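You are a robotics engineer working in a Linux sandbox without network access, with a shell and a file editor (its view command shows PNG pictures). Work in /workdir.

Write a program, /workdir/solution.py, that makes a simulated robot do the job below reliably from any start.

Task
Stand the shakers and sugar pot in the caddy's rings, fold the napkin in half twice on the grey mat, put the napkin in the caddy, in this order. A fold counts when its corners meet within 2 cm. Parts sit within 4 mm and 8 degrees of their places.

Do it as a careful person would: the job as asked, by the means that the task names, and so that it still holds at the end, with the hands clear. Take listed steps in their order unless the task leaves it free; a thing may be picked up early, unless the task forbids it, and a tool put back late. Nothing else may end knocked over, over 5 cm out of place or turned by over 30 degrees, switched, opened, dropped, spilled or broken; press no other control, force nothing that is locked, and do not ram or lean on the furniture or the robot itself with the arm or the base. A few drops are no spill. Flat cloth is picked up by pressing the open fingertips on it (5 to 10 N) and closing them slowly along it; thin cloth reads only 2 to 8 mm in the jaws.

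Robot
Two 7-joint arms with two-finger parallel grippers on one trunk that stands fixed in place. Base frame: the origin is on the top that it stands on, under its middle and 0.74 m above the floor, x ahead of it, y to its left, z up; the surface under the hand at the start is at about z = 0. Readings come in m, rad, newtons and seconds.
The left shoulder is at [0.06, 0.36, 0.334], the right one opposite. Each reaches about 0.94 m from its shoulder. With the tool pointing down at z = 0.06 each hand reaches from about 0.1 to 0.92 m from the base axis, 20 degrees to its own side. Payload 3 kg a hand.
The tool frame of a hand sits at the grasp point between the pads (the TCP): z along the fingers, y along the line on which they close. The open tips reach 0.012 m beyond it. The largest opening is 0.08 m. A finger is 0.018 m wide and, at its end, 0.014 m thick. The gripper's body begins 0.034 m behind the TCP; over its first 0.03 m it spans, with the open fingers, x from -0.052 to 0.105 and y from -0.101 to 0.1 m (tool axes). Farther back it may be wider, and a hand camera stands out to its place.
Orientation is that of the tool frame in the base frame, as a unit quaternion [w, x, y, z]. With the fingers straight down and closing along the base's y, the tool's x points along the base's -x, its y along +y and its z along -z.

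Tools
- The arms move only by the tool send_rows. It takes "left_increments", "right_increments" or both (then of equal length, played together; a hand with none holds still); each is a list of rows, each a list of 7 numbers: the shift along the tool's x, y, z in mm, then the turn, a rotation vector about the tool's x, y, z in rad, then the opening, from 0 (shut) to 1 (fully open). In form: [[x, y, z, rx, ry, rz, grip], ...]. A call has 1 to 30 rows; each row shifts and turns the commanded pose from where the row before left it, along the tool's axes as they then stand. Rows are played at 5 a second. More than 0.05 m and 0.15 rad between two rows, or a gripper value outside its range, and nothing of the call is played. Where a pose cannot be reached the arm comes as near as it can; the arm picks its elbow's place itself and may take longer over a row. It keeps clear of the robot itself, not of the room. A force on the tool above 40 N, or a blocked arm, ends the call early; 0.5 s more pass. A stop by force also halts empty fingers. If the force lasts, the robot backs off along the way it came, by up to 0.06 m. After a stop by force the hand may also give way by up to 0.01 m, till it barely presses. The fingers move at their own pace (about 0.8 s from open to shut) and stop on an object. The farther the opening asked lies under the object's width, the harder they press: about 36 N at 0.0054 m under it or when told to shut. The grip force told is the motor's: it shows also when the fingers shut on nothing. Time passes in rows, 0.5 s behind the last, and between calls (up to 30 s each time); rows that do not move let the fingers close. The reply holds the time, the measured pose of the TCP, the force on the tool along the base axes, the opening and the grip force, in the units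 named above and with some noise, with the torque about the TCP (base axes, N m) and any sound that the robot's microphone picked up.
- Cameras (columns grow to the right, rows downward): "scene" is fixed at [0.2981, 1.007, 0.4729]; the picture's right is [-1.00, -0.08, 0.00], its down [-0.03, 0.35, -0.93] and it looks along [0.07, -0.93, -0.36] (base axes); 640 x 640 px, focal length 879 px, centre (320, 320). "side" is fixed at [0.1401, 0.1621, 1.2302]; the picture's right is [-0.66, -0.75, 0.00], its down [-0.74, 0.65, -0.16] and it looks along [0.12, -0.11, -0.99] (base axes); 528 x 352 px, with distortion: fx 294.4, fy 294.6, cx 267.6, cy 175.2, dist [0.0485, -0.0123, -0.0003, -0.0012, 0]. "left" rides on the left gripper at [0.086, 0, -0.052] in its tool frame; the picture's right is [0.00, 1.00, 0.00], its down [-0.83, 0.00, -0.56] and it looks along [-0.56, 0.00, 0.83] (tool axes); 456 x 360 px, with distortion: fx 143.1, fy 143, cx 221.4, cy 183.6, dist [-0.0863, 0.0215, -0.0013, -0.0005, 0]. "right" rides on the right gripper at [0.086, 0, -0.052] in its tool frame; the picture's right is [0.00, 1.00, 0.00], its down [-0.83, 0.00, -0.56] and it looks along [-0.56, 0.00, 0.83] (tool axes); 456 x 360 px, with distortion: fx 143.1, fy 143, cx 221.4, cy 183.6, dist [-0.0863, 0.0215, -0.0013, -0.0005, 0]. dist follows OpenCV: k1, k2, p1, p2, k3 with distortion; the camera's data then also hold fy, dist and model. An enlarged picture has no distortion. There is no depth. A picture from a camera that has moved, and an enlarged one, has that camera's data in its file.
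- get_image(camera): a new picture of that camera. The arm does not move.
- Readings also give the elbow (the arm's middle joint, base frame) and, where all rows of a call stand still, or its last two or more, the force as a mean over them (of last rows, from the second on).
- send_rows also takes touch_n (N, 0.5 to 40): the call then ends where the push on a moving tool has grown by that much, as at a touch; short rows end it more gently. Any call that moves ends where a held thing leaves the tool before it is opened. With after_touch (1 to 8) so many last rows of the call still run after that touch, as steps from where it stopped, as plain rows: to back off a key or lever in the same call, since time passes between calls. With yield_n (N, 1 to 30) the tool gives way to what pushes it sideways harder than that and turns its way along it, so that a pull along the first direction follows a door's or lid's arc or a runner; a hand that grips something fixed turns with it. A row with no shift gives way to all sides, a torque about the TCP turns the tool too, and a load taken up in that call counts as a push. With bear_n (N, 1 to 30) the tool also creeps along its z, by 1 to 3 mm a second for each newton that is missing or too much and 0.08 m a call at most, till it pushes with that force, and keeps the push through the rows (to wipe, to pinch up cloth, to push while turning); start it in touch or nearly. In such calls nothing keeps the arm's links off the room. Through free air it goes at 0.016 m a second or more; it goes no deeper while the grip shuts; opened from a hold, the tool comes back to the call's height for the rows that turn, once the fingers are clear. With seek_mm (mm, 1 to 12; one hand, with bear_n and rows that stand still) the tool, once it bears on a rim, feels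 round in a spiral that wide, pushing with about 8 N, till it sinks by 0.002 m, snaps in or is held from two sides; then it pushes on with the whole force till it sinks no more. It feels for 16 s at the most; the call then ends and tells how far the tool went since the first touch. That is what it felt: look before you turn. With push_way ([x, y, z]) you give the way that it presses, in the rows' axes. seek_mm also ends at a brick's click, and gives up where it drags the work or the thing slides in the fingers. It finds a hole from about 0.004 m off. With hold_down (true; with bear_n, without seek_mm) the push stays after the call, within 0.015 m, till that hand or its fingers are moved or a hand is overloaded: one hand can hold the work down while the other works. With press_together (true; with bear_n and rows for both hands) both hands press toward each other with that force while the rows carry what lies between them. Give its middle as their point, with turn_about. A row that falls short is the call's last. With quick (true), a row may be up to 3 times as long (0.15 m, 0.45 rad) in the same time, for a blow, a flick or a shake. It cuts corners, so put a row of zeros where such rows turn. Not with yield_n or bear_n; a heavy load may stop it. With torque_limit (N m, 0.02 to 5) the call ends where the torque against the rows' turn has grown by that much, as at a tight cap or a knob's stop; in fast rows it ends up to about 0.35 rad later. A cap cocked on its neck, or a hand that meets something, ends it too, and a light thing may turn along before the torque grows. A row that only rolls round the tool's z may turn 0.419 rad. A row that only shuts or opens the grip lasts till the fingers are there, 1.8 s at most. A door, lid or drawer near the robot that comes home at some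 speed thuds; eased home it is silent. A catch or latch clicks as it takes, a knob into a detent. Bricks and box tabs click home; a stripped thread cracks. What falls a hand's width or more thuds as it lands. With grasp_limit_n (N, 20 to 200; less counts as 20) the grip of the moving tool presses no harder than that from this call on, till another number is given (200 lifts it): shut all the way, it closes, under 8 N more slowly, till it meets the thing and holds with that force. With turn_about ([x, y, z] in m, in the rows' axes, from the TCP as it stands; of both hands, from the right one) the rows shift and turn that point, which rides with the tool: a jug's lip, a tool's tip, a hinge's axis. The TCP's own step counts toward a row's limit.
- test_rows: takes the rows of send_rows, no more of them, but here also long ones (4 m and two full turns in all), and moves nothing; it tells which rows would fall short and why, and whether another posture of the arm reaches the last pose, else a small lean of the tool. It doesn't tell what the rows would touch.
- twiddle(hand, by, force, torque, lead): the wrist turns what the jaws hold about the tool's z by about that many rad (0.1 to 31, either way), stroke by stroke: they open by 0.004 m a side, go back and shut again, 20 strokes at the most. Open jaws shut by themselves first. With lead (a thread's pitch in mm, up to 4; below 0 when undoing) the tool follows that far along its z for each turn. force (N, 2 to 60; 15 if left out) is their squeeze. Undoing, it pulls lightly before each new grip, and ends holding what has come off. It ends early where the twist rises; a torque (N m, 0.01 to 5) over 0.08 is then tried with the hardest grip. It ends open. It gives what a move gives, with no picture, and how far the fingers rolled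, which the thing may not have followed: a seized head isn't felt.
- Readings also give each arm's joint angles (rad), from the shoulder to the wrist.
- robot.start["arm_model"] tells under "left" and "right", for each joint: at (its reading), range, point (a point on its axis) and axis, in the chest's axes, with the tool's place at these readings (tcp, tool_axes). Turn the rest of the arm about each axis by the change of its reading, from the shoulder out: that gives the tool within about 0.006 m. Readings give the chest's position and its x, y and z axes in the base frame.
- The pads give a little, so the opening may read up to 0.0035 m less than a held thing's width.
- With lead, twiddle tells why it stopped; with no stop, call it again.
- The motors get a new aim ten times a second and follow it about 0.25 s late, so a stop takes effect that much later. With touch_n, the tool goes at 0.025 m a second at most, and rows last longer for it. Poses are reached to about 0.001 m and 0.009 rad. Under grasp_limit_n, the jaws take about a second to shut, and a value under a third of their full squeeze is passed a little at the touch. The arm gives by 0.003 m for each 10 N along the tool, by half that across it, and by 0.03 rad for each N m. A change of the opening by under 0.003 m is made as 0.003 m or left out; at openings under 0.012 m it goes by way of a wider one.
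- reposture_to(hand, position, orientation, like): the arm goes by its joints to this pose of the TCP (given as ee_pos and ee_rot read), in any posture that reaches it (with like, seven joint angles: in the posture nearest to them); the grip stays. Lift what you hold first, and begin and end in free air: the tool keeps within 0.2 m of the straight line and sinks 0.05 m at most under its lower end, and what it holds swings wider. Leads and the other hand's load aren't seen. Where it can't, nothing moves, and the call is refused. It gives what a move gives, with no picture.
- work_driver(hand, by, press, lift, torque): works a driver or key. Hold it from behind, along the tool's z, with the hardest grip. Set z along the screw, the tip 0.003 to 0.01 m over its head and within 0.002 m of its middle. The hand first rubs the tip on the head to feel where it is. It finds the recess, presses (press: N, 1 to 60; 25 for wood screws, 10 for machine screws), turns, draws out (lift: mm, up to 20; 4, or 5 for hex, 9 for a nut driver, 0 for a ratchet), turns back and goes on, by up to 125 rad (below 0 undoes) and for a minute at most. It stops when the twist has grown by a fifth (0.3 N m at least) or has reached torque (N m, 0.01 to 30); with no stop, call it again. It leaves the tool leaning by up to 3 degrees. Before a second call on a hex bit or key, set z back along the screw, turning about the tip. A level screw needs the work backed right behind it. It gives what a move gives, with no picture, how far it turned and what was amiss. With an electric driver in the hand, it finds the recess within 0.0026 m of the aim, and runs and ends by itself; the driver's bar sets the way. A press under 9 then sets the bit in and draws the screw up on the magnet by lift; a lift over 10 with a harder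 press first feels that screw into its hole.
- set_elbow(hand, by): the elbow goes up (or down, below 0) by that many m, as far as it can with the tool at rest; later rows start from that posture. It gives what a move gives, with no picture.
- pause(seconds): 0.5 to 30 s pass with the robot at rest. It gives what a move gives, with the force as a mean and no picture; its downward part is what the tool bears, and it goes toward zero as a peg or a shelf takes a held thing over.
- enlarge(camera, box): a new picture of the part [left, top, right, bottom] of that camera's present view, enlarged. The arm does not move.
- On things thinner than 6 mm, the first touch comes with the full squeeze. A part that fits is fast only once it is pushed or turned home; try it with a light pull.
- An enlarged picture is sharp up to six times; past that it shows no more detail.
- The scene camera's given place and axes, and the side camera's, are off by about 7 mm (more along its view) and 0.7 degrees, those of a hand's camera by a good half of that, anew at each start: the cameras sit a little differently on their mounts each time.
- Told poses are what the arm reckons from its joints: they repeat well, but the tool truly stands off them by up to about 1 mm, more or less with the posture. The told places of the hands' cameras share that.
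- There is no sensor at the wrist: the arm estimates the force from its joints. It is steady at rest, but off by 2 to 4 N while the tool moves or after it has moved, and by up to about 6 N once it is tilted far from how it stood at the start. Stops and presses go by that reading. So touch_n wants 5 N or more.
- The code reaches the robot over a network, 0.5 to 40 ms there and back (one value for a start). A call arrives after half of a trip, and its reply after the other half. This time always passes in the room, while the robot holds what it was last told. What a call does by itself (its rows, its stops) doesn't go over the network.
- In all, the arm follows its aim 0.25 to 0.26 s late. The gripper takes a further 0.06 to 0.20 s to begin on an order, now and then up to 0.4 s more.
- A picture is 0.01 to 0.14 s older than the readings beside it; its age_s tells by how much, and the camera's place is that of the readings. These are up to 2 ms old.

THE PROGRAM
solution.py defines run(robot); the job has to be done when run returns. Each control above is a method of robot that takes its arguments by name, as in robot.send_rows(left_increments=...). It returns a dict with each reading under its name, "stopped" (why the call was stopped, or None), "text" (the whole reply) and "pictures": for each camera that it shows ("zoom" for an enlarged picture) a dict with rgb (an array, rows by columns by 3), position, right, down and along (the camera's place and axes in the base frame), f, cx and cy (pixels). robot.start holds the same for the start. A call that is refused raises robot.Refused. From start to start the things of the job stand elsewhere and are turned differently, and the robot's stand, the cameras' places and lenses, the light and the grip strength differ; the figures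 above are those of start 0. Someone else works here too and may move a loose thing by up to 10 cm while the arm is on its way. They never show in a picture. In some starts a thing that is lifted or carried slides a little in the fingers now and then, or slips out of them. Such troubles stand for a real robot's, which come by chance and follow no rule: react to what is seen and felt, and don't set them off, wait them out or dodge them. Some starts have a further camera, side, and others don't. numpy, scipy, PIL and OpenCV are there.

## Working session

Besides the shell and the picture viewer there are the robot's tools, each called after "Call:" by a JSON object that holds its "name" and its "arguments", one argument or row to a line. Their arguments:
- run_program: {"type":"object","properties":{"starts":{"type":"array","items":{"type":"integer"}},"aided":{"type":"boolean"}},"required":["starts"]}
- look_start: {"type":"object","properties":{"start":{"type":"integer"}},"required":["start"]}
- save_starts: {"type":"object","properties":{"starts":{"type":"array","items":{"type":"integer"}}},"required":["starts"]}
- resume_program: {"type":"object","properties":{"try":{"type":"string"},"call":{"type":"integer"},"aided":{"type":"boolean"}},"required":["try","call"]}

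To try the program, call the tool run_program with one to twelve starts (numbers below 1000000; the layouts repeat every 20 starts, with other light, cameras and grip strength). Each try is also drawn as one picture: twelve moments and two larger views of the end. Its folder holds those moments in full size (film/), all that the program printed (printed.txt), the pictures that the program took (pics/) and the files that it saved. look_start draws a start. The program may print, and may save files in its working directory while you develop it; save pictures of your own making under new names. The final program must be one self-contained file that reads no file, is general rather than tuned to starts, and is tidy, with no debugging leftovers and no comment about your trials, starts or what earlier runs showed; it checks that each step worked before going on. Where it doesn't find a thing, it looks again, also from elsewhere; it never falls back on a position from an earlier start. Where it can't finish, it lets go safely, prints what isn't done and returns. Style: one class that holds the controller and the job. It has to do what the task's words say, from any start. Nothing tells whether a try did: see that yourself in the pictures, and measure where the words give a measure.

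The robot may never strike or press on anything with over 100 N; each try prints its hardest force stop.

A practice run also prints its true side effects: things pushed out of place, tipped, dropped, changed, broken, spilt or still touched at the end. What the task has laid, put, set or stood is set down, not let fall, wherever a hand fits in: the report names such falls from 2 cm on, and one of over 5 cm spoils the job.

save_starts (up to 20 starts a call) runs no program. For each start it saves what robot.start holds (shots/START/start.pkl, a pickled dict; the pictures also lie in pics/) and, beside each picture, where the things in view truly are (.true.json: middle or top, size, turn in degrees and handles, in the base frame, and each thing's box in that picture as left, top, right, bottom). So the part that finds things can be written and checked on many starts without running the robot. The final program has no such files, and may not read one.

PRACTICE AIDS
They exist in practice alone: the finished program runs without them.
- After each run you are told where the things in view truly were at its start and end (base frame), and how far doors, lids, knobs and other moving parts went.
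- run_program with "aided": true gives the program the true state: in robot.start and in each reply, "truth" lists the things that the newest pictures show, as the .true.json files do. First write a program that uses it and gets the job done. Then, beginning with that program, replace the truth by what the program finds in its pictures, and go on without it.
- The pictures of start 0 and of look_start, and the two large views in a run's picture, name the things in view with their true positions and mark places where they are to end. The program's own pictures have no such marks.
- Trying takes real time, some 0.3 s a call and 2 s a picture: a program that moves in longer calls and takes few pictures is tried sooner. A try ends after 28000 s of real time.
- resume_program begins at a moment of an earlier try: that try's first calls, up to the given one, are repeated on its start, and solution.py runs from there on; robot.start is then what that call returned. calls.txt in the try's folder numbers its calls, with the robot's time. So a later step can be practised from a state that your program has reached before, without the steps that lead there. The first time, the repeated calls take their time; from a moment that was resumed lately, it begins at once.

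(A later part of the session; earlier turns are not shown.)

```bash
cd /workdir; ls; wc -l src/*.py dev.py e.py; cat mk.sh; cat src/80_napkin.py
```

```text
base.py
dev.py
e.py
f1.py
f2.py
f3.py
k4.py
k5.py
kin.py
kl.sh
ks.py
lg.sh
lib.py
mk.sh
mont.py
mounts018.pkl
nv.py
nv2.py
ortho.py
ov.py
pics
pk.py
pv.py
runs
rv.py
s1.py
s2.py
s3.py
s4.py
s5.py
s6.py
s7.py
s8.py
shots
solution.py
src
st.py
start0
sv.py
t.py
t_cal.py
v
   11 src/00_head.py
   39 src/05_const.py
   70 src/10_geom.py
  122 src/20_pics.py
  184 src/30_things.py
  157 src/40_napkin.py
   43 src/45_hand.py
  183 src/60_ctrl.py
  250 src/70_stand.py
  435 src/80_napkin.py
   79 dev.py
   15 e.py
 1588 total
cd /workdir; cat src/[0-8]*.py dev.py e.py > solution.py; python3 -c "import ast;ast.parse(open('solution.py').read())"; python3 -m pyflakes solution.py 2>/dev/null | grep -v "imported but\|redefinition" | head

    # ------------------------------------------------------------ handling cloth

    def on_mat(self, ahead, from_left):
        """The place on the mat that lies so far ahead of its middle and so far in from its left edge."""
        return in_frame(self.mat, (ahead, self.mat[4] / 2 - from_left))

    def lane(self, far, ahead):
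        """A place for the napkin's middle line, far in from the mat's left edge and at least so far from the trunk."""
        return self.on_mat(max(0.02, ahead - self.mat[0]), far)

    def lane_end(self):
        """How far in from the mat's left edge both hands can go together."""
        return min(0.315, self.on_mat(0.0, 0.0)[1] - self.shoulder["right"][1] - 0.03)

    def cloth_in(self, view, z):
        return outline_of(view, hide_caddy(view, cloth_mask(view), self.caddy), z)

    def see_napkin(self):
        """The outline of the whole napkin, from above."""
        self.park("left")
        centres = [self.on_mat(-0.1, -0.1), self.on_mat(0.02, 0.2), self.caddy[:2], self.on_mat(-0.05, -0.25),
                   self.on_mat(0.02, 0.38)]
        for centre in centres if self.napkin is None else [self.napkin] + centres:
            for half in (0.27, 0.33):
                stand = np.clip(centre, self.on_mat(-0.03, 0.33), [self.on_mat(0.1, 0.0)[0], self.caddy[1]])
                view = self.look_from_above("right", centre, half, stand - centre + [0.05, 0.0], top=0.02)
                z = LAYER * 2 ** self.folds
                outline = self.cloth_in(view, z)
                if outline is None or area_of(outline) < 0.08 * NAPKIN ** 2:
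                    break
                pixels, centre = project(view, at(outline, z)), outline.mean(0)
                if pixels.min() > 3 and np.all(pixels.max(0) < np.array(view["rgb"].shape[1::-1]) - 4):
                    self.napkin = centre
                    trueK(self, "seen%d" % self.folds, False)
                    return outline
        raise RuntimeError("the napkin wasn't found")

    def edge_grip(self, hand, corner, way, backs, pitches=(0.0, 0.25, -0.2), margin=MARGIN):
        """A grip beside a corner, on the edge that leaves it anticlockwise (way 1) or clockwise (-1); None if none.

        The back of the hand faces along that edge (back 1) or the other way (-1).
        """
        along, inward = turned(corner.inward, -way * np.pi / 4), turned(corner.inward, way * np.pi / 4)
        for pitch in pitches:
            for back in backs:
                grip = Grip(corner.point + margin * along + FLAP * inward, inward, along,
                            pointing_down(heading(back * along), pitch), FLAP, margin, FLAP + RUN_UP)
                position, rotation, opening = astride(grip, z=0.004)
                points = position + rotation.apply(hand_points(opening))
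                if (length(position[:2] - self.shoulder[hand][:2]) > 0.37 and self.reaches(hand, position, rotation)
                        and clearance(points, self.posts(None), self.fence()) > 0.003):
                    return grip
        return None

    def way_to(self, hand, grip):
        """Poses from where the hand is to above a grip; the turning is done a little short of it."""
        position, rotation, opening = astride(grip, z=0.07)
        return [(*pose, opening) for pose in self.route(hand, self.pose(hand), (position - [0.015, 0.0, 0.0], rotation),
                                                        CLEAR_HEIGHT)]

    def can_pinch(self, grips):
        return self.feasible({hand: self.way_to(hand, grip) + [astride(grip), (at(grip.place, 0.18),)]
                              for hand, grip in grips.items()})

    def hover(self, grips):
        self.move({hand: self.way_to(hand, grip) for hand, grip in grips.items()})

    def aim(self, grips, layers):
        """Hover over grips and fit them to the napkin's edges as the hands see them from there."""
        self.hover(grips)
        aimed = {}
        for hand, grip in grips.items():
            view, z = self.look(hand, shifted(grip, -grip.flap / 2).place, 0.03 + max(grip.flap, grip.margin)), LAYER * (1 + layers) / 2
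            side = edge_offset(view, shifted(grip, -0.008 * (grip.flap > 0.025), -grip.margin).place, -grip.along, z)
            inside = max(0.0, 0.012 - grip.margin - (side or 0.0))
            front = edge_offset(view, shifted(grip, -grip.flap, inside).place, -grip.inward, z)
            print("aim", hand, front, side)
            if front is None or (side is None and grip.margin < 0.04):
                raise RuntimeError("the napkin isn't where it was")
            outside = (view["eye"][:2] - grip.place) @ grip.along < 0
            aimed[hand] = shifted(grip, -front, -(side or 0.0) * outside)
        trueK(self, "aimed", False); print("w aim", *[(shifted(g, -g.flap, -g.margin).place * 1000).round() for g in aimed.values()])
        return aimed

    def pinch(self, grips, layers=1):
        """Pick up the cloth from above some grips; a hand that misses it tries again farther in."""
        for hand in grips:
            self.bend_wrist(hand)
        for deeper in (0.0, 0.012):
            missing = {hand: shifted(grip, deeper)._replace(flap=grip.flap + deeper, gap=grip.gap + deeper)
                       for hand, grip in grips.items() if not self.holds_cloth(hand)}
            if missing:
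                self.close_on(missing, layers)
                grips = {**grips, **missing}
        self.held = list(grips)
        self.check_hold()
        return grips

    def bend_wrist(self, hand):
        """Swing the elbow out if the wrist is nearly straight: like that the arm can't tell how hard it presses."""
        if abs(self.reading[hand + "_joint angles"][5]) < 0.3:
            self.reading = self.robot.set_elbow(hand=hand, by=-0.05)

    def close_on(self, grips, layers):
        """Press the open fingertips down and bring the outer one slowly to the inner one."""
        down, left = [(1.0, z) for z in (0.04, 0.03, 0.02, 0.008, 0.003, 0.0, 0.0, 0.0)], 1.0
        rows = round(max(grip.gap for grip in grips.values()) / (0.0045 if layers < 4 else SPEED))
        for _ in range(3):
            closing = [(part, 0.0) for part in np.linspace(left, 0, 2 + int(rows * left))[1:]]
            if self.attempt(self.move, {hand: [astride(grip, layers, *station) for station in down + closing]
                                        for hand, grip in grips.items()}, grasp_limit_n=200):
                break
            down, left = [], min(1.0, max(self.width(hand) / grip.gap for hand, grip in grips.items()))
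        print("press", [(self.position(hand)[2], self.reading[hand + "_ft_force"][2], self.reading[hand + "_joint angles"][5]) for hand in grips])
        self.opening.update(dict.fromkeys(grips, 0.0))
        self.attempt(self.move, {hand: [(self.position(hand) + z * UP,) for z in (0.006, 0.014)] for hand in grips})
        print("w pinch", [self.width(hand) for hand in grips]); print("tcp", [self.position(h).tolist() for h in HANDS])

    def holds_cloth(self, hand):
        return self.opening[hand] == 0 and self.width(hand) > 0.0006

    def check_hold(self):
        if not all(self.holds_cloth(hand) for hand in self.held):
            raise RuntimeError("the napkin isn't in the fingers")

    def carry(self, grips, stations, step=0.015):
        """Take the hands through stations, each the arguments of a waypoint relative to their grips."""
        self.move({hand: [waypoint(grip, *station) for station in stations] for hand, grip in grips.items()}, step)
        self.check_hold()

    def drop_edge(self, grips, layers):
        """Set the held edge down at the grips, on top of some layers, let it go, smooth it and lift the hands."""
        floor = LAYER * layers
        self.carry(grips, ((0.0, floor + 0.007), (0.0, floor + 0.002)))
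        both(self, "laid", grips) if PICS and layers == 2 else trueK(self, "laid")
        self.held = []
        self.carry(grips, [(0.005, floor + 0.002, 0.01), *[(0.011, floor + 0.003, 0.026)] * 2,
                           (0.011, floor + 0.035, 0.026)], 0.02)
        trueK(self, "free")
        self.smooth({hand: shifted(grip, grip.flap) for hand, grip in grips.items()}, layers)
        self.lift_hands(grips)
        trueK(self, "smoothed")
        for hand, grip in sorted(grips.items(), reverse=True):
            if grip.margin > 0.03 and (layers < 4 or hand == 'right'):
                outward = unit(grip.inward - grip.along)
                yaw = yaw_of(grip.rotation) + wrap(heading(outward) - heading(grip.inward))
                corner = grip._replace(place=shifted(grip, grip.flap, -grip.margin).place, inward=outward,
                                       rotation=pointing_down(yaw))
                if hand == "left":
                    self.park("right")
                self.move({hand: [(at(waypoint(corner, -STROKE, 0.08)[0], 0.14), corner.rotation), waypoint(corner, -STROKE, 0.08)]})
                self.bend_wrist(hand)
                self.smooth({hand: corner}, layers)
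                self.lift_hands([hand])

    def smooth(self, grips, layers):
        """Pin the cloth with one fingertip, a stroke short of the grips, and stroke it out to them with the other."""
        down = [(-STROKE, LAYER * layers + z, 0.0) for z in (0.035, 0.035, 0.02, 0.008, 0.003)]
        stroke = [(opening / 2 - STROKE, SQUASHED * layers + 0.001 - PIN / 2, opening, 0.004 + PIN)
                  for opening in (0.0, *np.linspace(0.0, FULL_OPENING, 12), FULL_OPENING)]
        self.attempt(self.carry, grips, down + stroke, 0.02)
        print("w pin", [(self.position(hand)[2], self.reading[hand + "_ft_force"][2], self.reading[hand + "_joint angles"][5]) for hand in grips])

    def lay_edge(self, grips, layers, allowance):
        """Bring the held edge down on the free one in an arc, and leave it there."""
        print("w at", *[(shifted(g, g.flap, -g.margin).place * 1000).round() for g in grips.values()])
        grips = {hand: shifted(grip, *allowance[hand]) for hand, grip in grips.items()}
        self.move({hand: [waypoint(grip, -short, LAYER * layers + z) for short, z in LANDING[layers]]
                   for hand, grip in grips.items()}, 0.015)
        self.check_hold()
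        self.drop_edge(grips, layers)

    def lift_hands(self, hands):
        """Lift hands from the cloth; the left one backs out from under the right arm as it rises."""
        ways = {"left": ((0.0, 0.0, 0.035), (0.0, 0.02, 0.06), (0.0, 0.13, 0.17)),
                "right": ((0.0, 0.0, 0.035), (0.0, 0.0, 0.08), (-0.02, 0.0, 0.2))}
        self.move({hand: [(at(self.position(hand)[:2] + (x, y), max(z, self.position(hand)[2])),)
                          for x, y, z in ways[hand]] for hand in hands})

    # ------------------------------------------------------------ spreading the napkin

    def novelty(self, point):
        return -0.35 * sum(length(point - place) < 0.04 for place in self.tried)

    def drag_onto_mat(self, corners):
        """Pull the napkin by one corner across the mat."""
        goal = self.on_mat(0.12, 0.4)
        for corner in sorted(corners, key=lambda c: c.inward @ unit(goal - c.point) - c.merit - self.novelty(c.point)):
            for hand, way in ((hand, way) for hand in HANDS[::-1] for way in (1, -1)):
                grip = self.edge_grip(hand, corner, way, (1, -1), margin=DRAG_MARGIN) if way < 0 or self.napkin[1] < 0 else None
                if grip:
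                    end = goal - [DRAG_MARGIN - 0.02, 0.0] if hand == "right" else self.on_mat(0.0, 0.24)
                    self.tried.append(corner.point)
                    self.park(OTHER[hand])
                    self.hover({hand: grip})
                    if SLIDE:
                        grip = shifted(grip, -0.015)
                        self.bend_wrist(hand)
                        self.move({hand: [waypoint(grip, 0.0, z) for z in (0.06, 0.06, 0.04, 0.02, 0.008, 0.003, 0.0005, 0.0005)]})
                        self.move({hand: [waypoint(grip._replace(place=end), 0.0, 0.0005)]}, 0.02)
                        self.napkin, self.tried = end - 0.2 * unit(end - grip.place), []
                        return self.lift_hands([hand])
                    grip = self.pinch({hand: grip})[hand]
                    onward = unit(end - grip.place)
                    yaw = yaw_of(grip.rotation) + wrap(2 * (heading(onward) - heading(grip.inward))) / 2
                    if not self.reaches(hand, at(end, 0.02), pointing_down(yaw)):
                        yaw = yaw_of(grip.rotation)
                    self.move({hand: [(at(grip.place + 0.03 * onward, 0.06),),
                                      (at(end - 0.03 * onward, 0.05), pointing_down(yaw))]}, 0.03)
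                    self.napkin, self.tried = end - 0.2 * onward, []
                    self.drop_edge({hand: grip._replace(place=end, inward=onward, rotation=pointing_down(yaw))}, 1)
                    return
        raise RuntimeError("no corner of the napkin can be reached")

    def corner_pair(self, corners, rim, flat):
        """The two corners likeliest to be neighbours, and grips for both hands at them; None if there are none."""
        pairs = []
        for first in corners:
            for second in corners:
                span = length(second.point - first.point)
                way = 1 if (second.index - first.index) % rim < rim / 2 else -1
                if 0.21 < span < NAPKIN + 0.035 and unit(second.point - first.point) @ unit([1.0, -1.0]) > -0.35:
                    near, far = FOLD_MARGINS if flat else (MARGIN, MARGIN)
                    apart = np.interp(span - near - far, (0.194, 0.254), (0.2, 0.0))
                    grips = {"left": self.edge_grip("left", first, way, (1,), (-apart, 0.0, 0.25), near),
                             "right": self.edge_grip("right", second, -way, (-1,), (apart, 0.25, -0.2), far)}
                    merit = sum(corner.merit + self.novelty(corner.point) * (not flat) for corner in (first, second))
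                    if all(grips.values()):
                        pairs.append((merit + 3 * min(span, NAPKIN) + (second.point - first.point)[0] / span,
                                      [first.point, second.point], grips))
        pairs.sort(key=lambda pair: -pair[0])
        return next((pair[1:] for pair in pairs if self.can_pinch(pair[-1])), None)

    def stretch(self, grips):
        """Press the shut fingertips on two corners and draw them apart, which opens pleats between them."""
        grips = {hand: shifted(grip, 0.012 - grip.flap, 0.008 - grip.margin) for hand, grip in grips.items()}
        slack = NAPKIN - 0.01 - length(grips["right"].place - grips["left"].place)
        pressed = SQUASHED - PRESS / 2
        self.hover(grips)
        self.move({hand: [waypoint(grip, 0.0, z) for z in (0.05, 0.05, 0.04, 0.02, 0.008, 0.003, pressed, pressed)]
                   + [waypoint(shifted(grip, -0.4 * part * slack, -part * share * slack), 0.0, pressed)
                      for part in np.linspace(0, 1, 9)]
                   for (hand, grip), share in zip(grips.items(), (0.3, 0.7))})
        print("w stretch", [(self.position(hand)[2], self.reading[hand + "_ft_force"][2]) for hand in grips])
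        self.lift_hands(grips)

    def swing(self, stations, *arguments, **options):
        """Take both hands through stations: their middle, height, span from left to right hand, and lean apart."""
        def pose(side, middle, z, span, lean):
            if lean is None:
                return at(middle + side * span / 2, z), None
            pitch = lean * (side < 0) * np.interp(middle[1] - self.shoulder["right"][1], (0.07, 0.22), (0.8, 0.0))
            pitch += side * np.interp(length(span), (0.21, 0.29), (0.22, 0.0))
            return (at(middle + side * span / 2, z),
                    leaning(pointing_down(heading(span), pitch), lean * (0.85 - 0.15 * side), -side * left_of(span)))

        self.move({hand: [pose(side, *station) for station in stations] for hand, side in zip(HANDS, (-1, 1))},
                  *arguments, **options)
        self.check_hold()

    def span(self):
        return (self.position("right") - self.position("left"))[:2]

    def as_held(self, grips):
        """Grips of a long edge, moved to where the upright hands now hold it."""
        along = unit(self.span())
        return {hand: grip._replace(place=self.position(hand)[:2], inward=-left_of(along), along=way * along,
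                                    rotation=self.rotation(hand)) for (hand, grip), way in zip(grips.items(), (1, -1))}

    def hang(self, grips):
        """Lift the napkin by two pinched corners and pull it taut over the mat's left edge. Returns the hands' span."""
        across, start = direction(self.mat[2]), self.lane(0.02, 0.412)
        span, full = grips["right"].place - grips["left"].place, NAPKIN - sum(grip.margin for grip in grips.values())
        middle, width = grips["left"].place + span / 2, min(length(span), full - 0.009) - 0.003
        aside = middle + [0.0, max(0.0, start[1] - 0.07 - grips["left"].place[1])]
        self.swing([(middle, 0.05, span, None), (aside, 0.17, span, 0.15),
                    ((aside + start) / 2, 0.28, width * unit(unit(span) + across), 0.4),
                    (start, 0.37, width * across, 0.4)], 0.035)
        for _ in range(2):
            if length(self.span()) < full - 0.008:
                self.swing([(start, 0.37, (full + 0.016) * across, None)], touch_n=5)
        print("w span", self.span(), [self.reading[hand + "_ft_force"] for hand in HANDS])
        return (length(self.span()) - 0.004) * across

    def lay_out(self, grips, span):
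        """Lay the hanging napkin out over the mat from left to right, and let go."""
        end = self.lane_end() + 0.02
        self.swing([(self.lane(far, 0.44), z, span, lean) for far, z, lean in
                    ((0.0, 0.35, 0.35), (0.03, 0.315, 0.35), (0.11, 0.27, 0.35), (0.24, 0.12, 0.15),
                     (end - 0.025, 0.05, 0.0))], 0.03)
        self.napkin = self.lane(0.2, 0.44)
        grips = {hand: shifted(grip, 0.025) for hand, grip in self.as_held(grips).items()}
        self.tried = [shifted(grip, grip.flap, -grip.margin).place for grip in grips.values()]
        self.drop_edge(grips, 1)

    # ------------------------------------------------------------ folding

    def corners_near(self, expected, reach, half):
        """The ends of the napkin's free edge, each as the hand on its side sees it; None for one that doesn't lie well."""
        along, found = unit(expected[1] - expected[0]), []
        for hand, place, side in zip(HANDS, expected, (-1, 1)):
            outline = self.cloth_in(self.look(hand, place, half), 0.007)
            corners = [corner for corner in ([] if outline is None else corners_of(outline))
                       if length(corner.point - place) < reach and corner.inward @ (left_of(along) - side * along) > 1.0]
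            print("w free", hand, (place * 1000).round(), [((c.point * 1000).round(), round(c.merit, 2)) for c in corners])
            best = max(corners, key=lambda corner: corner.merit, default=None)
            found.append(best.point if best and best.merit > 0.2 else None)
        trueK(self, "mid", False)
        return found

    def fold_flat(self, grips):
        """Draw the flat napkin toward the mat's left edge by the held edge and lay that on the free one.

        Returns False, with the edge still held, if the free corners don't lie well.
        """
        far, span = self.lane_end(), length(self.span()) * direction(self.mat[2])
        centre = 0.39 + (grips["left"].margin - grips["right"].margin) / 2
        self.swing([((self.position("left") + self.position("right"))[:2] / 2, 0.06, self.span(), None)]
                   + [(self.lane(far - back, centre), z, span, 0.0)
                      for back, z in ((0.27, 0.125), (0.305, 0.125), (0.26, 0.125), (0.235, 0.12))], 0.02)
        middle = self.lane(far - 0.075, centre) + (grips["right"].margin - grips["left"].margin) / 2 * unit(span)
        target = self.corners_near([middle + side * unit(span) * NAPKIN / 2 for side in (-1, 1)], 0.06, 0.11)
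        if any(corner is None for corner in target) or length(target[1] - target[0]) < 0.92 * NAPKIN:
            return False
        self.napkin = np.mean(target, 0) + NAPKIN / 4 * left_of(unit(span))
        self.lay_edge(over_edge(self.as_held(grips), target), 2, BIAS1)
        self.folds = 1
        return True

    def fold_once(self, outline):
        """Bring the napkin a stage nearer to its first fold: onto the mat, spread out, or folded."""
        corners = corners_of(outline)
        share = area_of(outline) / NAPKIN ** 2
        flat = is_flat(corners, share)
        print("open", round(share, 2), flat, [((c.point * 1000).round().astype(int).tolist(), round(c.merit, 2)) for c in corners])
        pair = self.corner_pair(corners, len(outline), flat) if share > 0.33 else None
        if pair is None:
            return self.drag_onto_mat(corners)
        points, grips = pair
        self.stretched = not self.stretched and share > 0.6 and length(points[1] - points[0]) < NAPKIN - 0.025
        if self.stretched:
            return self.stretch(grips)
        self.tried += points
        if flat and grips["left"].inward[1] < -0.8:
            keep(self)
            grips = self.pinch(self.aim(grips, 1))
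            trueK(self, "held")
            if self.fold_flat(grips):
                return
        else:
            self.hover(grips)
            grips = self.pinch(grips)
        self.lay_out(grips, self.hang(grips))

    def far_edge(self, corners):
        """The far edge of the folded napkin. Its left end, a loop that stands high, is told from the other corners."""
        left = corners[1] + corners[3] - corners[0]
        return np.array([left + (corners[2] - left) * [0.4, 1.0], corners[1]])

    def fold_again(self, corners):
        """Fold the far end of the halved napkin onto its near end, after drawing that away from the trunk."""
        grips = short_edge_grips(self.far_edge(corners), 1, DOUBLE_FLAP, DOUBLE_MARGINS, DOUBLE_FLAP + RUN_UP)
        grips = self.pinch(back_to_back(self.aim(grips, 2)), 2)
        trueK(self, "held")
        near, inward, place = corners[[3, 0]], grips["right"].inward, grips["right"].place
        top = place[0] - min(self.fence() - 0.11, 0.6)
        self.carry(grips, ((0.0, 0.02), (top, 0.19), (top + 0.02, 0.125), (top + 0.04, 0.115)))
        expected = near - ((near - place) @ inward - top - 0.2)[:, None] * inward
        outline = self.cloth_in(self.look("right", expected[1], 0.11), 0.005)
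        corner = None if outline is None else corner_toward(outline, inward - grips["right"].along)
        trueK(self, "mid", False)
        if corner is None or length(corner - expected[1]) > 0.07:
            raise RuntimeError("the near end of the napkin doesn't lie well")
        shift = corner - shifted(grips["right"], grips["right"].flap, -grips["right"].margin).place
        grips = {hand: grip._replace(place=grip.place + shift) for hand, grip in grips.items()}
        self.napkin = corner + NAPKIN / 4 * (grips["right"].along - inward)
        self.lay_edge(grips, 4, BIAS2)
        self.folds = 2

    def put_in_caddy(self, corners):
        """Lift the folded napkin by all its layers, near its open edge, and trail it into the tray."""
        flap, margin, press, gap = TRANSFER
        global PRESS
        PRESS = press
        grips = short_edge_grips(corners[[3, 0]], -1, flap, (0.024, margin), gap)
        grips = back_to_back(self.aim(grips, 4))
        self.pinch({hand: grip._replace(inward=-grip.inward, flap=0.15) for hand, grip in grips.items()}, 4)
        trueK(self, "held")
        self.carry(grips, ((0.0, 0.02), (0.015, 0.07), (0.03, 0.17)), 0.02)
        self.carry(self.tray_grips(), ((0.075, 0.17),), 0.025)
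        keep(self)
        self.set_down(*SET_DOWN, gap)

    def tray_grips(self):
        half = length(self.span()) / 2
        return short_edge_grips([in_frame(self.caddy, (-0.022, side * half)) for side in (1, -1)], -1, 0.0, (0.0, 0.0), 0.0)

    def set_down(self, roll, back, press, wide):
        grips = self.tray_grips()
        trueK(self, "air"); print('tcp', [self.position(h).tolist() for h in HANDS])
        floor = CADDY_FLOOR + 4 * SQUASHED
        self.carry(grips, [(ahead, floor + z, 0.0, tilt) for ahead, z, tilt in roll], 0.01)
        trueK(self, "laid"); print('tcp', [self.position(h).tolist() for h in HANDS])
        self.held, self.napkin = [], self.caddy[:2]
        self.attempt(self.carry, grips, [(part * (wide / 2 - back), floor - press, part * wide) for part in (0, *np.linspace(0, 1, 16), 1)])
        trueK(self, "open"); print('tcp', [self.position(h).tolist() for h in HANDS]); print("w open", [self.reading[hand + "_ft_force"] for hand in HANDS])
        self.move({hand: [(self.position(hand) + z * UP,) for z in (0.01, 0.03, 0.08)] for hand in grips}, 0.02)
        self.lift_hands(grips)

    def in_caddy(self, outline):
        """Whether an outline is that of the folded napkin, lying within the tray's walls."""
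        box = bounding_box(outline)
        reach = np.abs(turned(outline - self.caddy[:2], -self.caddy[2])).max()
        print("tray", box, reach, area_of(outline) / NAPKIN ** 2)
        return reach < TRAY_HALF + 0.003 and area_of(outline) > max(0.14 * NAPKIN ** 2, 0.75 * box[3] * box[4])

    def serve_napkin(self):
        for _ in range(7):
            try:
                outline = self.see_napkin()
                if self.folds == LAST: return
                if self.folds == 2 and (self.in_caddy(outline) or self.napkin[1] > 0):
                    return
                if self.folds and not is_folded(outline, self.folds):
                    print("bad fold")
                if self.folds == 0:
                    self.fold_once(outline)
                else:
                    keep(self)
                    (self.fold_again, self.put_in_caddy)[self.folds - 1](quadrangle(outline))
            except RuntimeError as trouble:
                print(f"Trouble: {trouble}")
                raise
        raise RuntimeError("the napkin isn't folded and in the caddy")
```

```bash
cd /workdir; cat e.py; cat dev.py; cat src/05_const.py
```

```text
PICS = False; LAST = 3
@guarded
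def run(robot):
    global FOLD_MARGINS, DOUBLE_FLAP, DOUBLE_MARGINS, TRANSFER, BIAS1, BIAS2, PIN, SET_DOWN, LANDING, SPEED, SLIDE, DRAG_MARGIN
    job = begin(robot); k = [0, 2, 3, 4, 5, 6, 7, 8, 9, 10, 11, 12].index(layout(job))
    BIAS1 = {"left": (.022, -.005), "right": (0.0, 0.001)}; BIAS2 = {"left": (.013, .001), "right": (.011, -.001)}
    FOLD_MARGINS = (.04, .04); PIN = .0015; DOUBLE_FLAP = .036; DOUBLE_MARGINS = (.022, .031)
    MID = ((.115, .10), (.085, .07), (.058, .043), (.036, .026), (.026, .022), (.016, .019), (.007, .015), (.001, .01))
    LANDING = {2: MID, 4: ARC + ROLL}
    SPEED = .0045; SLIDE, DRAG_MARGIN = 1, .025
    R = [((.075, .085, 0), (.03, .05, -.006), (-.006, .026, -.011), (-.01, .018, -.011), (-.004, .01, -.007), (0, .005, 0), (0, 0, 0)),
         ((.06, .085, 0), (.015, .06, -.006), (-.02, .045, -.011), (-.022, .038, -.011), (-.012, .024, -.011), (-.004, .012, -.008), (0, .005, -.002), (0, 0, 0)),
         ((.06, .085, 0), (.015, .06, -.006), (-.008, .045, -.011), (-.009, .035, -.011), (-.006, .022, -.011), (-.003, .012, -.008), (0, .005, -.002), (0, 0, 0))]
    TRANSFER = (.018, .022, .005, .08); SET_DOWN = (R[k % 3], .015, .002); print("VAR", k % 3)
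    skip_things(job); job.serve_napkin()


# ================= dev harness
import pickle, time, builtins, traceback, sys
np.set_printoptions(precision=4, suppress=True, linewidth=220)
_LOG = None
_R = None
def print(*a):
    global _LOG
    if _LOG is None: _LOG = open('log.txt', 'w')
    builtins.print('[%d %.0fs]' % (_R.n, _R.t), *a, file=_LOG, flush=True)
def say(*a): builtins.print(*a)
class Proxy:
    def __init__(s, robot):
        global _R
        _R = s; s.r = robot; s.start = robot.start; s.Refused = robot.Refused; s.n = 0; s.t = 0; s.truth = robot.start.get('truth'); s.job = None
    def __getattr__(s, name):
        f = getattr(s.r, name)
        def call(**k):
            r = f(**k); s.n += 1; s.t = r.get('t', s.t)
            if r.get('truth'): s.truth = r['truth']
            if r.get('stopped') and 'limit' in r['stopped']: print('STOP', [(np.round(r[h+'_ft_force']).tolist(), np.round(r[h+'_ee_pos'],3).tolist(), r[h+'_grip_width'], np.round(r[h+'_joint angles'],2).tolist()) for h in HANDS if h in r['stopped']])
            if name != 'test_rows':
                extra = [l for l in r['text'].split('\n') if l and not l.startswith(('left_', 'right_', 'chest', 't:', 'left joints', 'right joints', 'stops so far', 'zoom', 'picture'))]
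                if extra and name not in ('enlarge', 'get_image'): print('   >>', sys._getframe(2).f_code.co_name, ' | '.join(extra)[:230])
            elif 'fall short' in r['text']: print('   test', r['text'][:110])
            for cam, p in r.get('pictures', {}).items():
                j = s.job
                pickle.dump({**p, 'truth': r.get('truth'), 'hand': k.get('camera'), 'mount': j.mount.get(k.get('camera'), np.zeros(6)), 'mat': j.mat, 'caddy': j.caddy,
                             'poses': {h: (j.position(h), j.rotation(h).as_matrix(), j.width(h)) for h in HANDS}}, open('p%03d.pkl' % s.n, 'wb'))
                print('   pic', k.get('camera'), sys._getframe(2).f_code.co_name, sys._getframe(1).f_code.co_name)
            return r
        return call
def begin(robot, state=None):
    """state: folder of an earlier try, when resuming"""
    P = Proxy(robot)
    if state:
        st = pickle.load(open(state + '/state.pkl', 'rb')); P.start = pickle.load(open(state + '/start.pkl', 'rb'))
    job = CaddyJob(P); P.job = job
    if state:
        job.__dict__.update(st); job.reading = P.pause(seconds=0.5)
        job.opening = {h: (job.width(h) if job.width(h) > 0.008 else 0.0) for h in HANDS}
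    pickle.dump({k: v for k, v in P.start.items()}, open('start.pkl', 'wb'))
    return job
def keep(job):
    pickle.dump({k: v for k, v in job.__dict__.items() if k not in ('robot', 'reading', 'opening', 'lens')}, open('state.pkl', 'wb')); print('KEEP')
def guarded(f):
    def run(robot):
        try: f(robot)
        except Exception:
            print(traceback.format_exc()); say('EXC', traceback.format_exc().strip().split('\n')[-1][:110])
    return run
def trueK(job, tag, look=True):
    T = _R.r.get_image(camera='side').get('truth') if look else _R.truth
    if look: _R.n += 1
    for t in T or []:
        if t['name'] == 'napkin':
            K = np.array(t['own_corners']); g = [round(length(K[i] - K[j]) * 1000) for i, j in ((0,1),(2,3),(0,3),(1,2),(0,2),(1,3))]
            print('K', tag, (K * 1000).round().astype(int).tolist(), 'open', t['lies_open'], 'top', t['top_z'], 'gaps', g); return K
def skip_things(job):
    job.find_workplace(); job.locate_caddy(); job.filled = {0, 1, 2}
def snap(job, point, half, cam='scene'):
    v = make_view(_R.start['pictures'][cam]); c = project(v, np.array(point, float)); r = v['f'] * half / length(point - v['eye'])
    size = np.array(v['rgb'].shape[1::-1]); box = np.r_[np.clip(c - r, 0, size - 20), np.clip(c + r, 20, size)]
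    job.robot.enlarge(camera=cam, box=box.astype(int).tolist())
def between(job): return (job.position('left') + job.position('right')) / 2
def variant(first):
    import os
    return max(int(d[:3]) for d in os.listdir('/workdir/runs') if d[:3].isdigit() and os.path.exists('/workdir/runs/' + d + '/calls.txt')) + 1 - first
def layout(job):
    import json
    T = [t['centre'][:2] for t in _R.start['truth'] if t['name'] in ('shaker', 'sugar pot')]
    def d(k):
        S = [t['centre'][:2] for f in ('scene', 'left', 'right') for t in json.load(open('/workdir/shots/%d/pics/000_%s.true.json' % (k, f)))['things'] if t['name'] in ('shaker', 'sugar pot')]
        return sum(min(length(np.subtract(a, b)) for b in S) for a in T)
    return min(range(20), key=d)
def both(job, tag, grips):
    for hand in grips: job.look(hand, job.position(hand)[:2], 0.06, 0.02)
    trueK(job, tag, False); print('tcp', [job.position(h).tolist() for h in HANDS])
OTHER = {"left": "right", "right": "left"}
FULL_OPENING, CLEAR_HEIGHT, STEEP = 0.08, 0.15, 0.9
WRIST_MIDDLE, WRIST_RANGE = {"left": -0.785, "right": 0.785}, 2.7
SURVEY_POSES = (("right", (0.27, 0.24), (0.09, -0.28)), ("right", (0.27, 0.24), (0.05, -0.08)),
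                ("left", (0.27, 0.24), (0.15, 0.23)), ("right", (0.3, -0.15), (0.12, -0.15)),
                ("left", (0.45, 0.2), (0.0, 0.12)), ("right", (0.4, -0.15), (0.03, 0.15)))

# The caddy's shape in its own frame: origin in the tray's middle, rings toward -x.
TRAY_HALF, TRAY_WALL, CADDY_FLOOR, CADDY_TOP = 0.1155, 0.004, 0.005, 0.026
RING_WALL = 0.0027
RINGS = (("shaker", (-0.147, -0.0777), 0.019), ("sugar pot", (-0.147, 0.0), 0.026),
         ("shaker", (-0.147, 0.0777), 0.019))

# Outline (radius, height) of each thing, rims seen from the side, and its coloured band.
THINGS = {
    "shaker": {"radius": 0.017, "hold": 0.049, "band": (0.036, 0.046), "rims": ((0.0158, 0.0555),),
               "outline": ((0.0165, 0.0), (0.017, 0.05), (0.0158, 0.0655), (0.012, 0.07), (0.007, 0.073))},
    "sugar pot": {"radius": 0.024, "hold": 0.046, "band": (0.016, 0.034), "rims": ((0.022, 0.049), (0.022, 0.053)),
                  "outline": ((0.0235, 0.0), (0.024, 0.045), (0.022, 0.053))},
}
THING_TOP = 0.073
ANY_YAW = (None, *np.arange(24) * np.pi / 12)
Thing = namedtuple("Thing", "kind place yaw floor")
Corner = namedtuple("Corner", "point inward merit index")
NAPKIN = 0.335
# A grip: where the inner fingertip stands, the level direction from the outer tip to it, the direction along the edge
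# away from the corner, how far that place is from the edge (flap) and from the corner (margin), and the tips' gap.
Grip = namedtuple("Grip", "place inward along rotation flap margin gap")
MARGIN, FLAP, RUN_UP, STROKE = 0.02, 0.035, 0.021, 0.074
# Two layers are pinched deeper, and farther from their open corner. Four are pinched with both tips on the cloth.
DOUBLE_FLAP, DOUBLE_MARGINS = 0.034, (0.012, 0.031)
FOLD_MARGINS = (0.02, 0.045)
# The tool's height with its fingertips on the bare mat, and how much lower it aims to press them on with some 7 N.
TIP_HEIGHT, PRESS, TIP_THICKNESS = 0.012, 0.002, 0.014
# A layer of the cloth, lying loose and under a fingertip.
LAYER, SQUASHED = 0.002, 0.0008
# The arc on which a held edge comes down: how far short of its place, and how high.
ARC = ((0.07, 0.112), (0.046, 0.082), (0.028, 0.047))
ROLL = ((0.019, 0.026), (0.016, 0.022), (0.008, 0.019), (0.004, 0.015), (0.001, 0.01))
```

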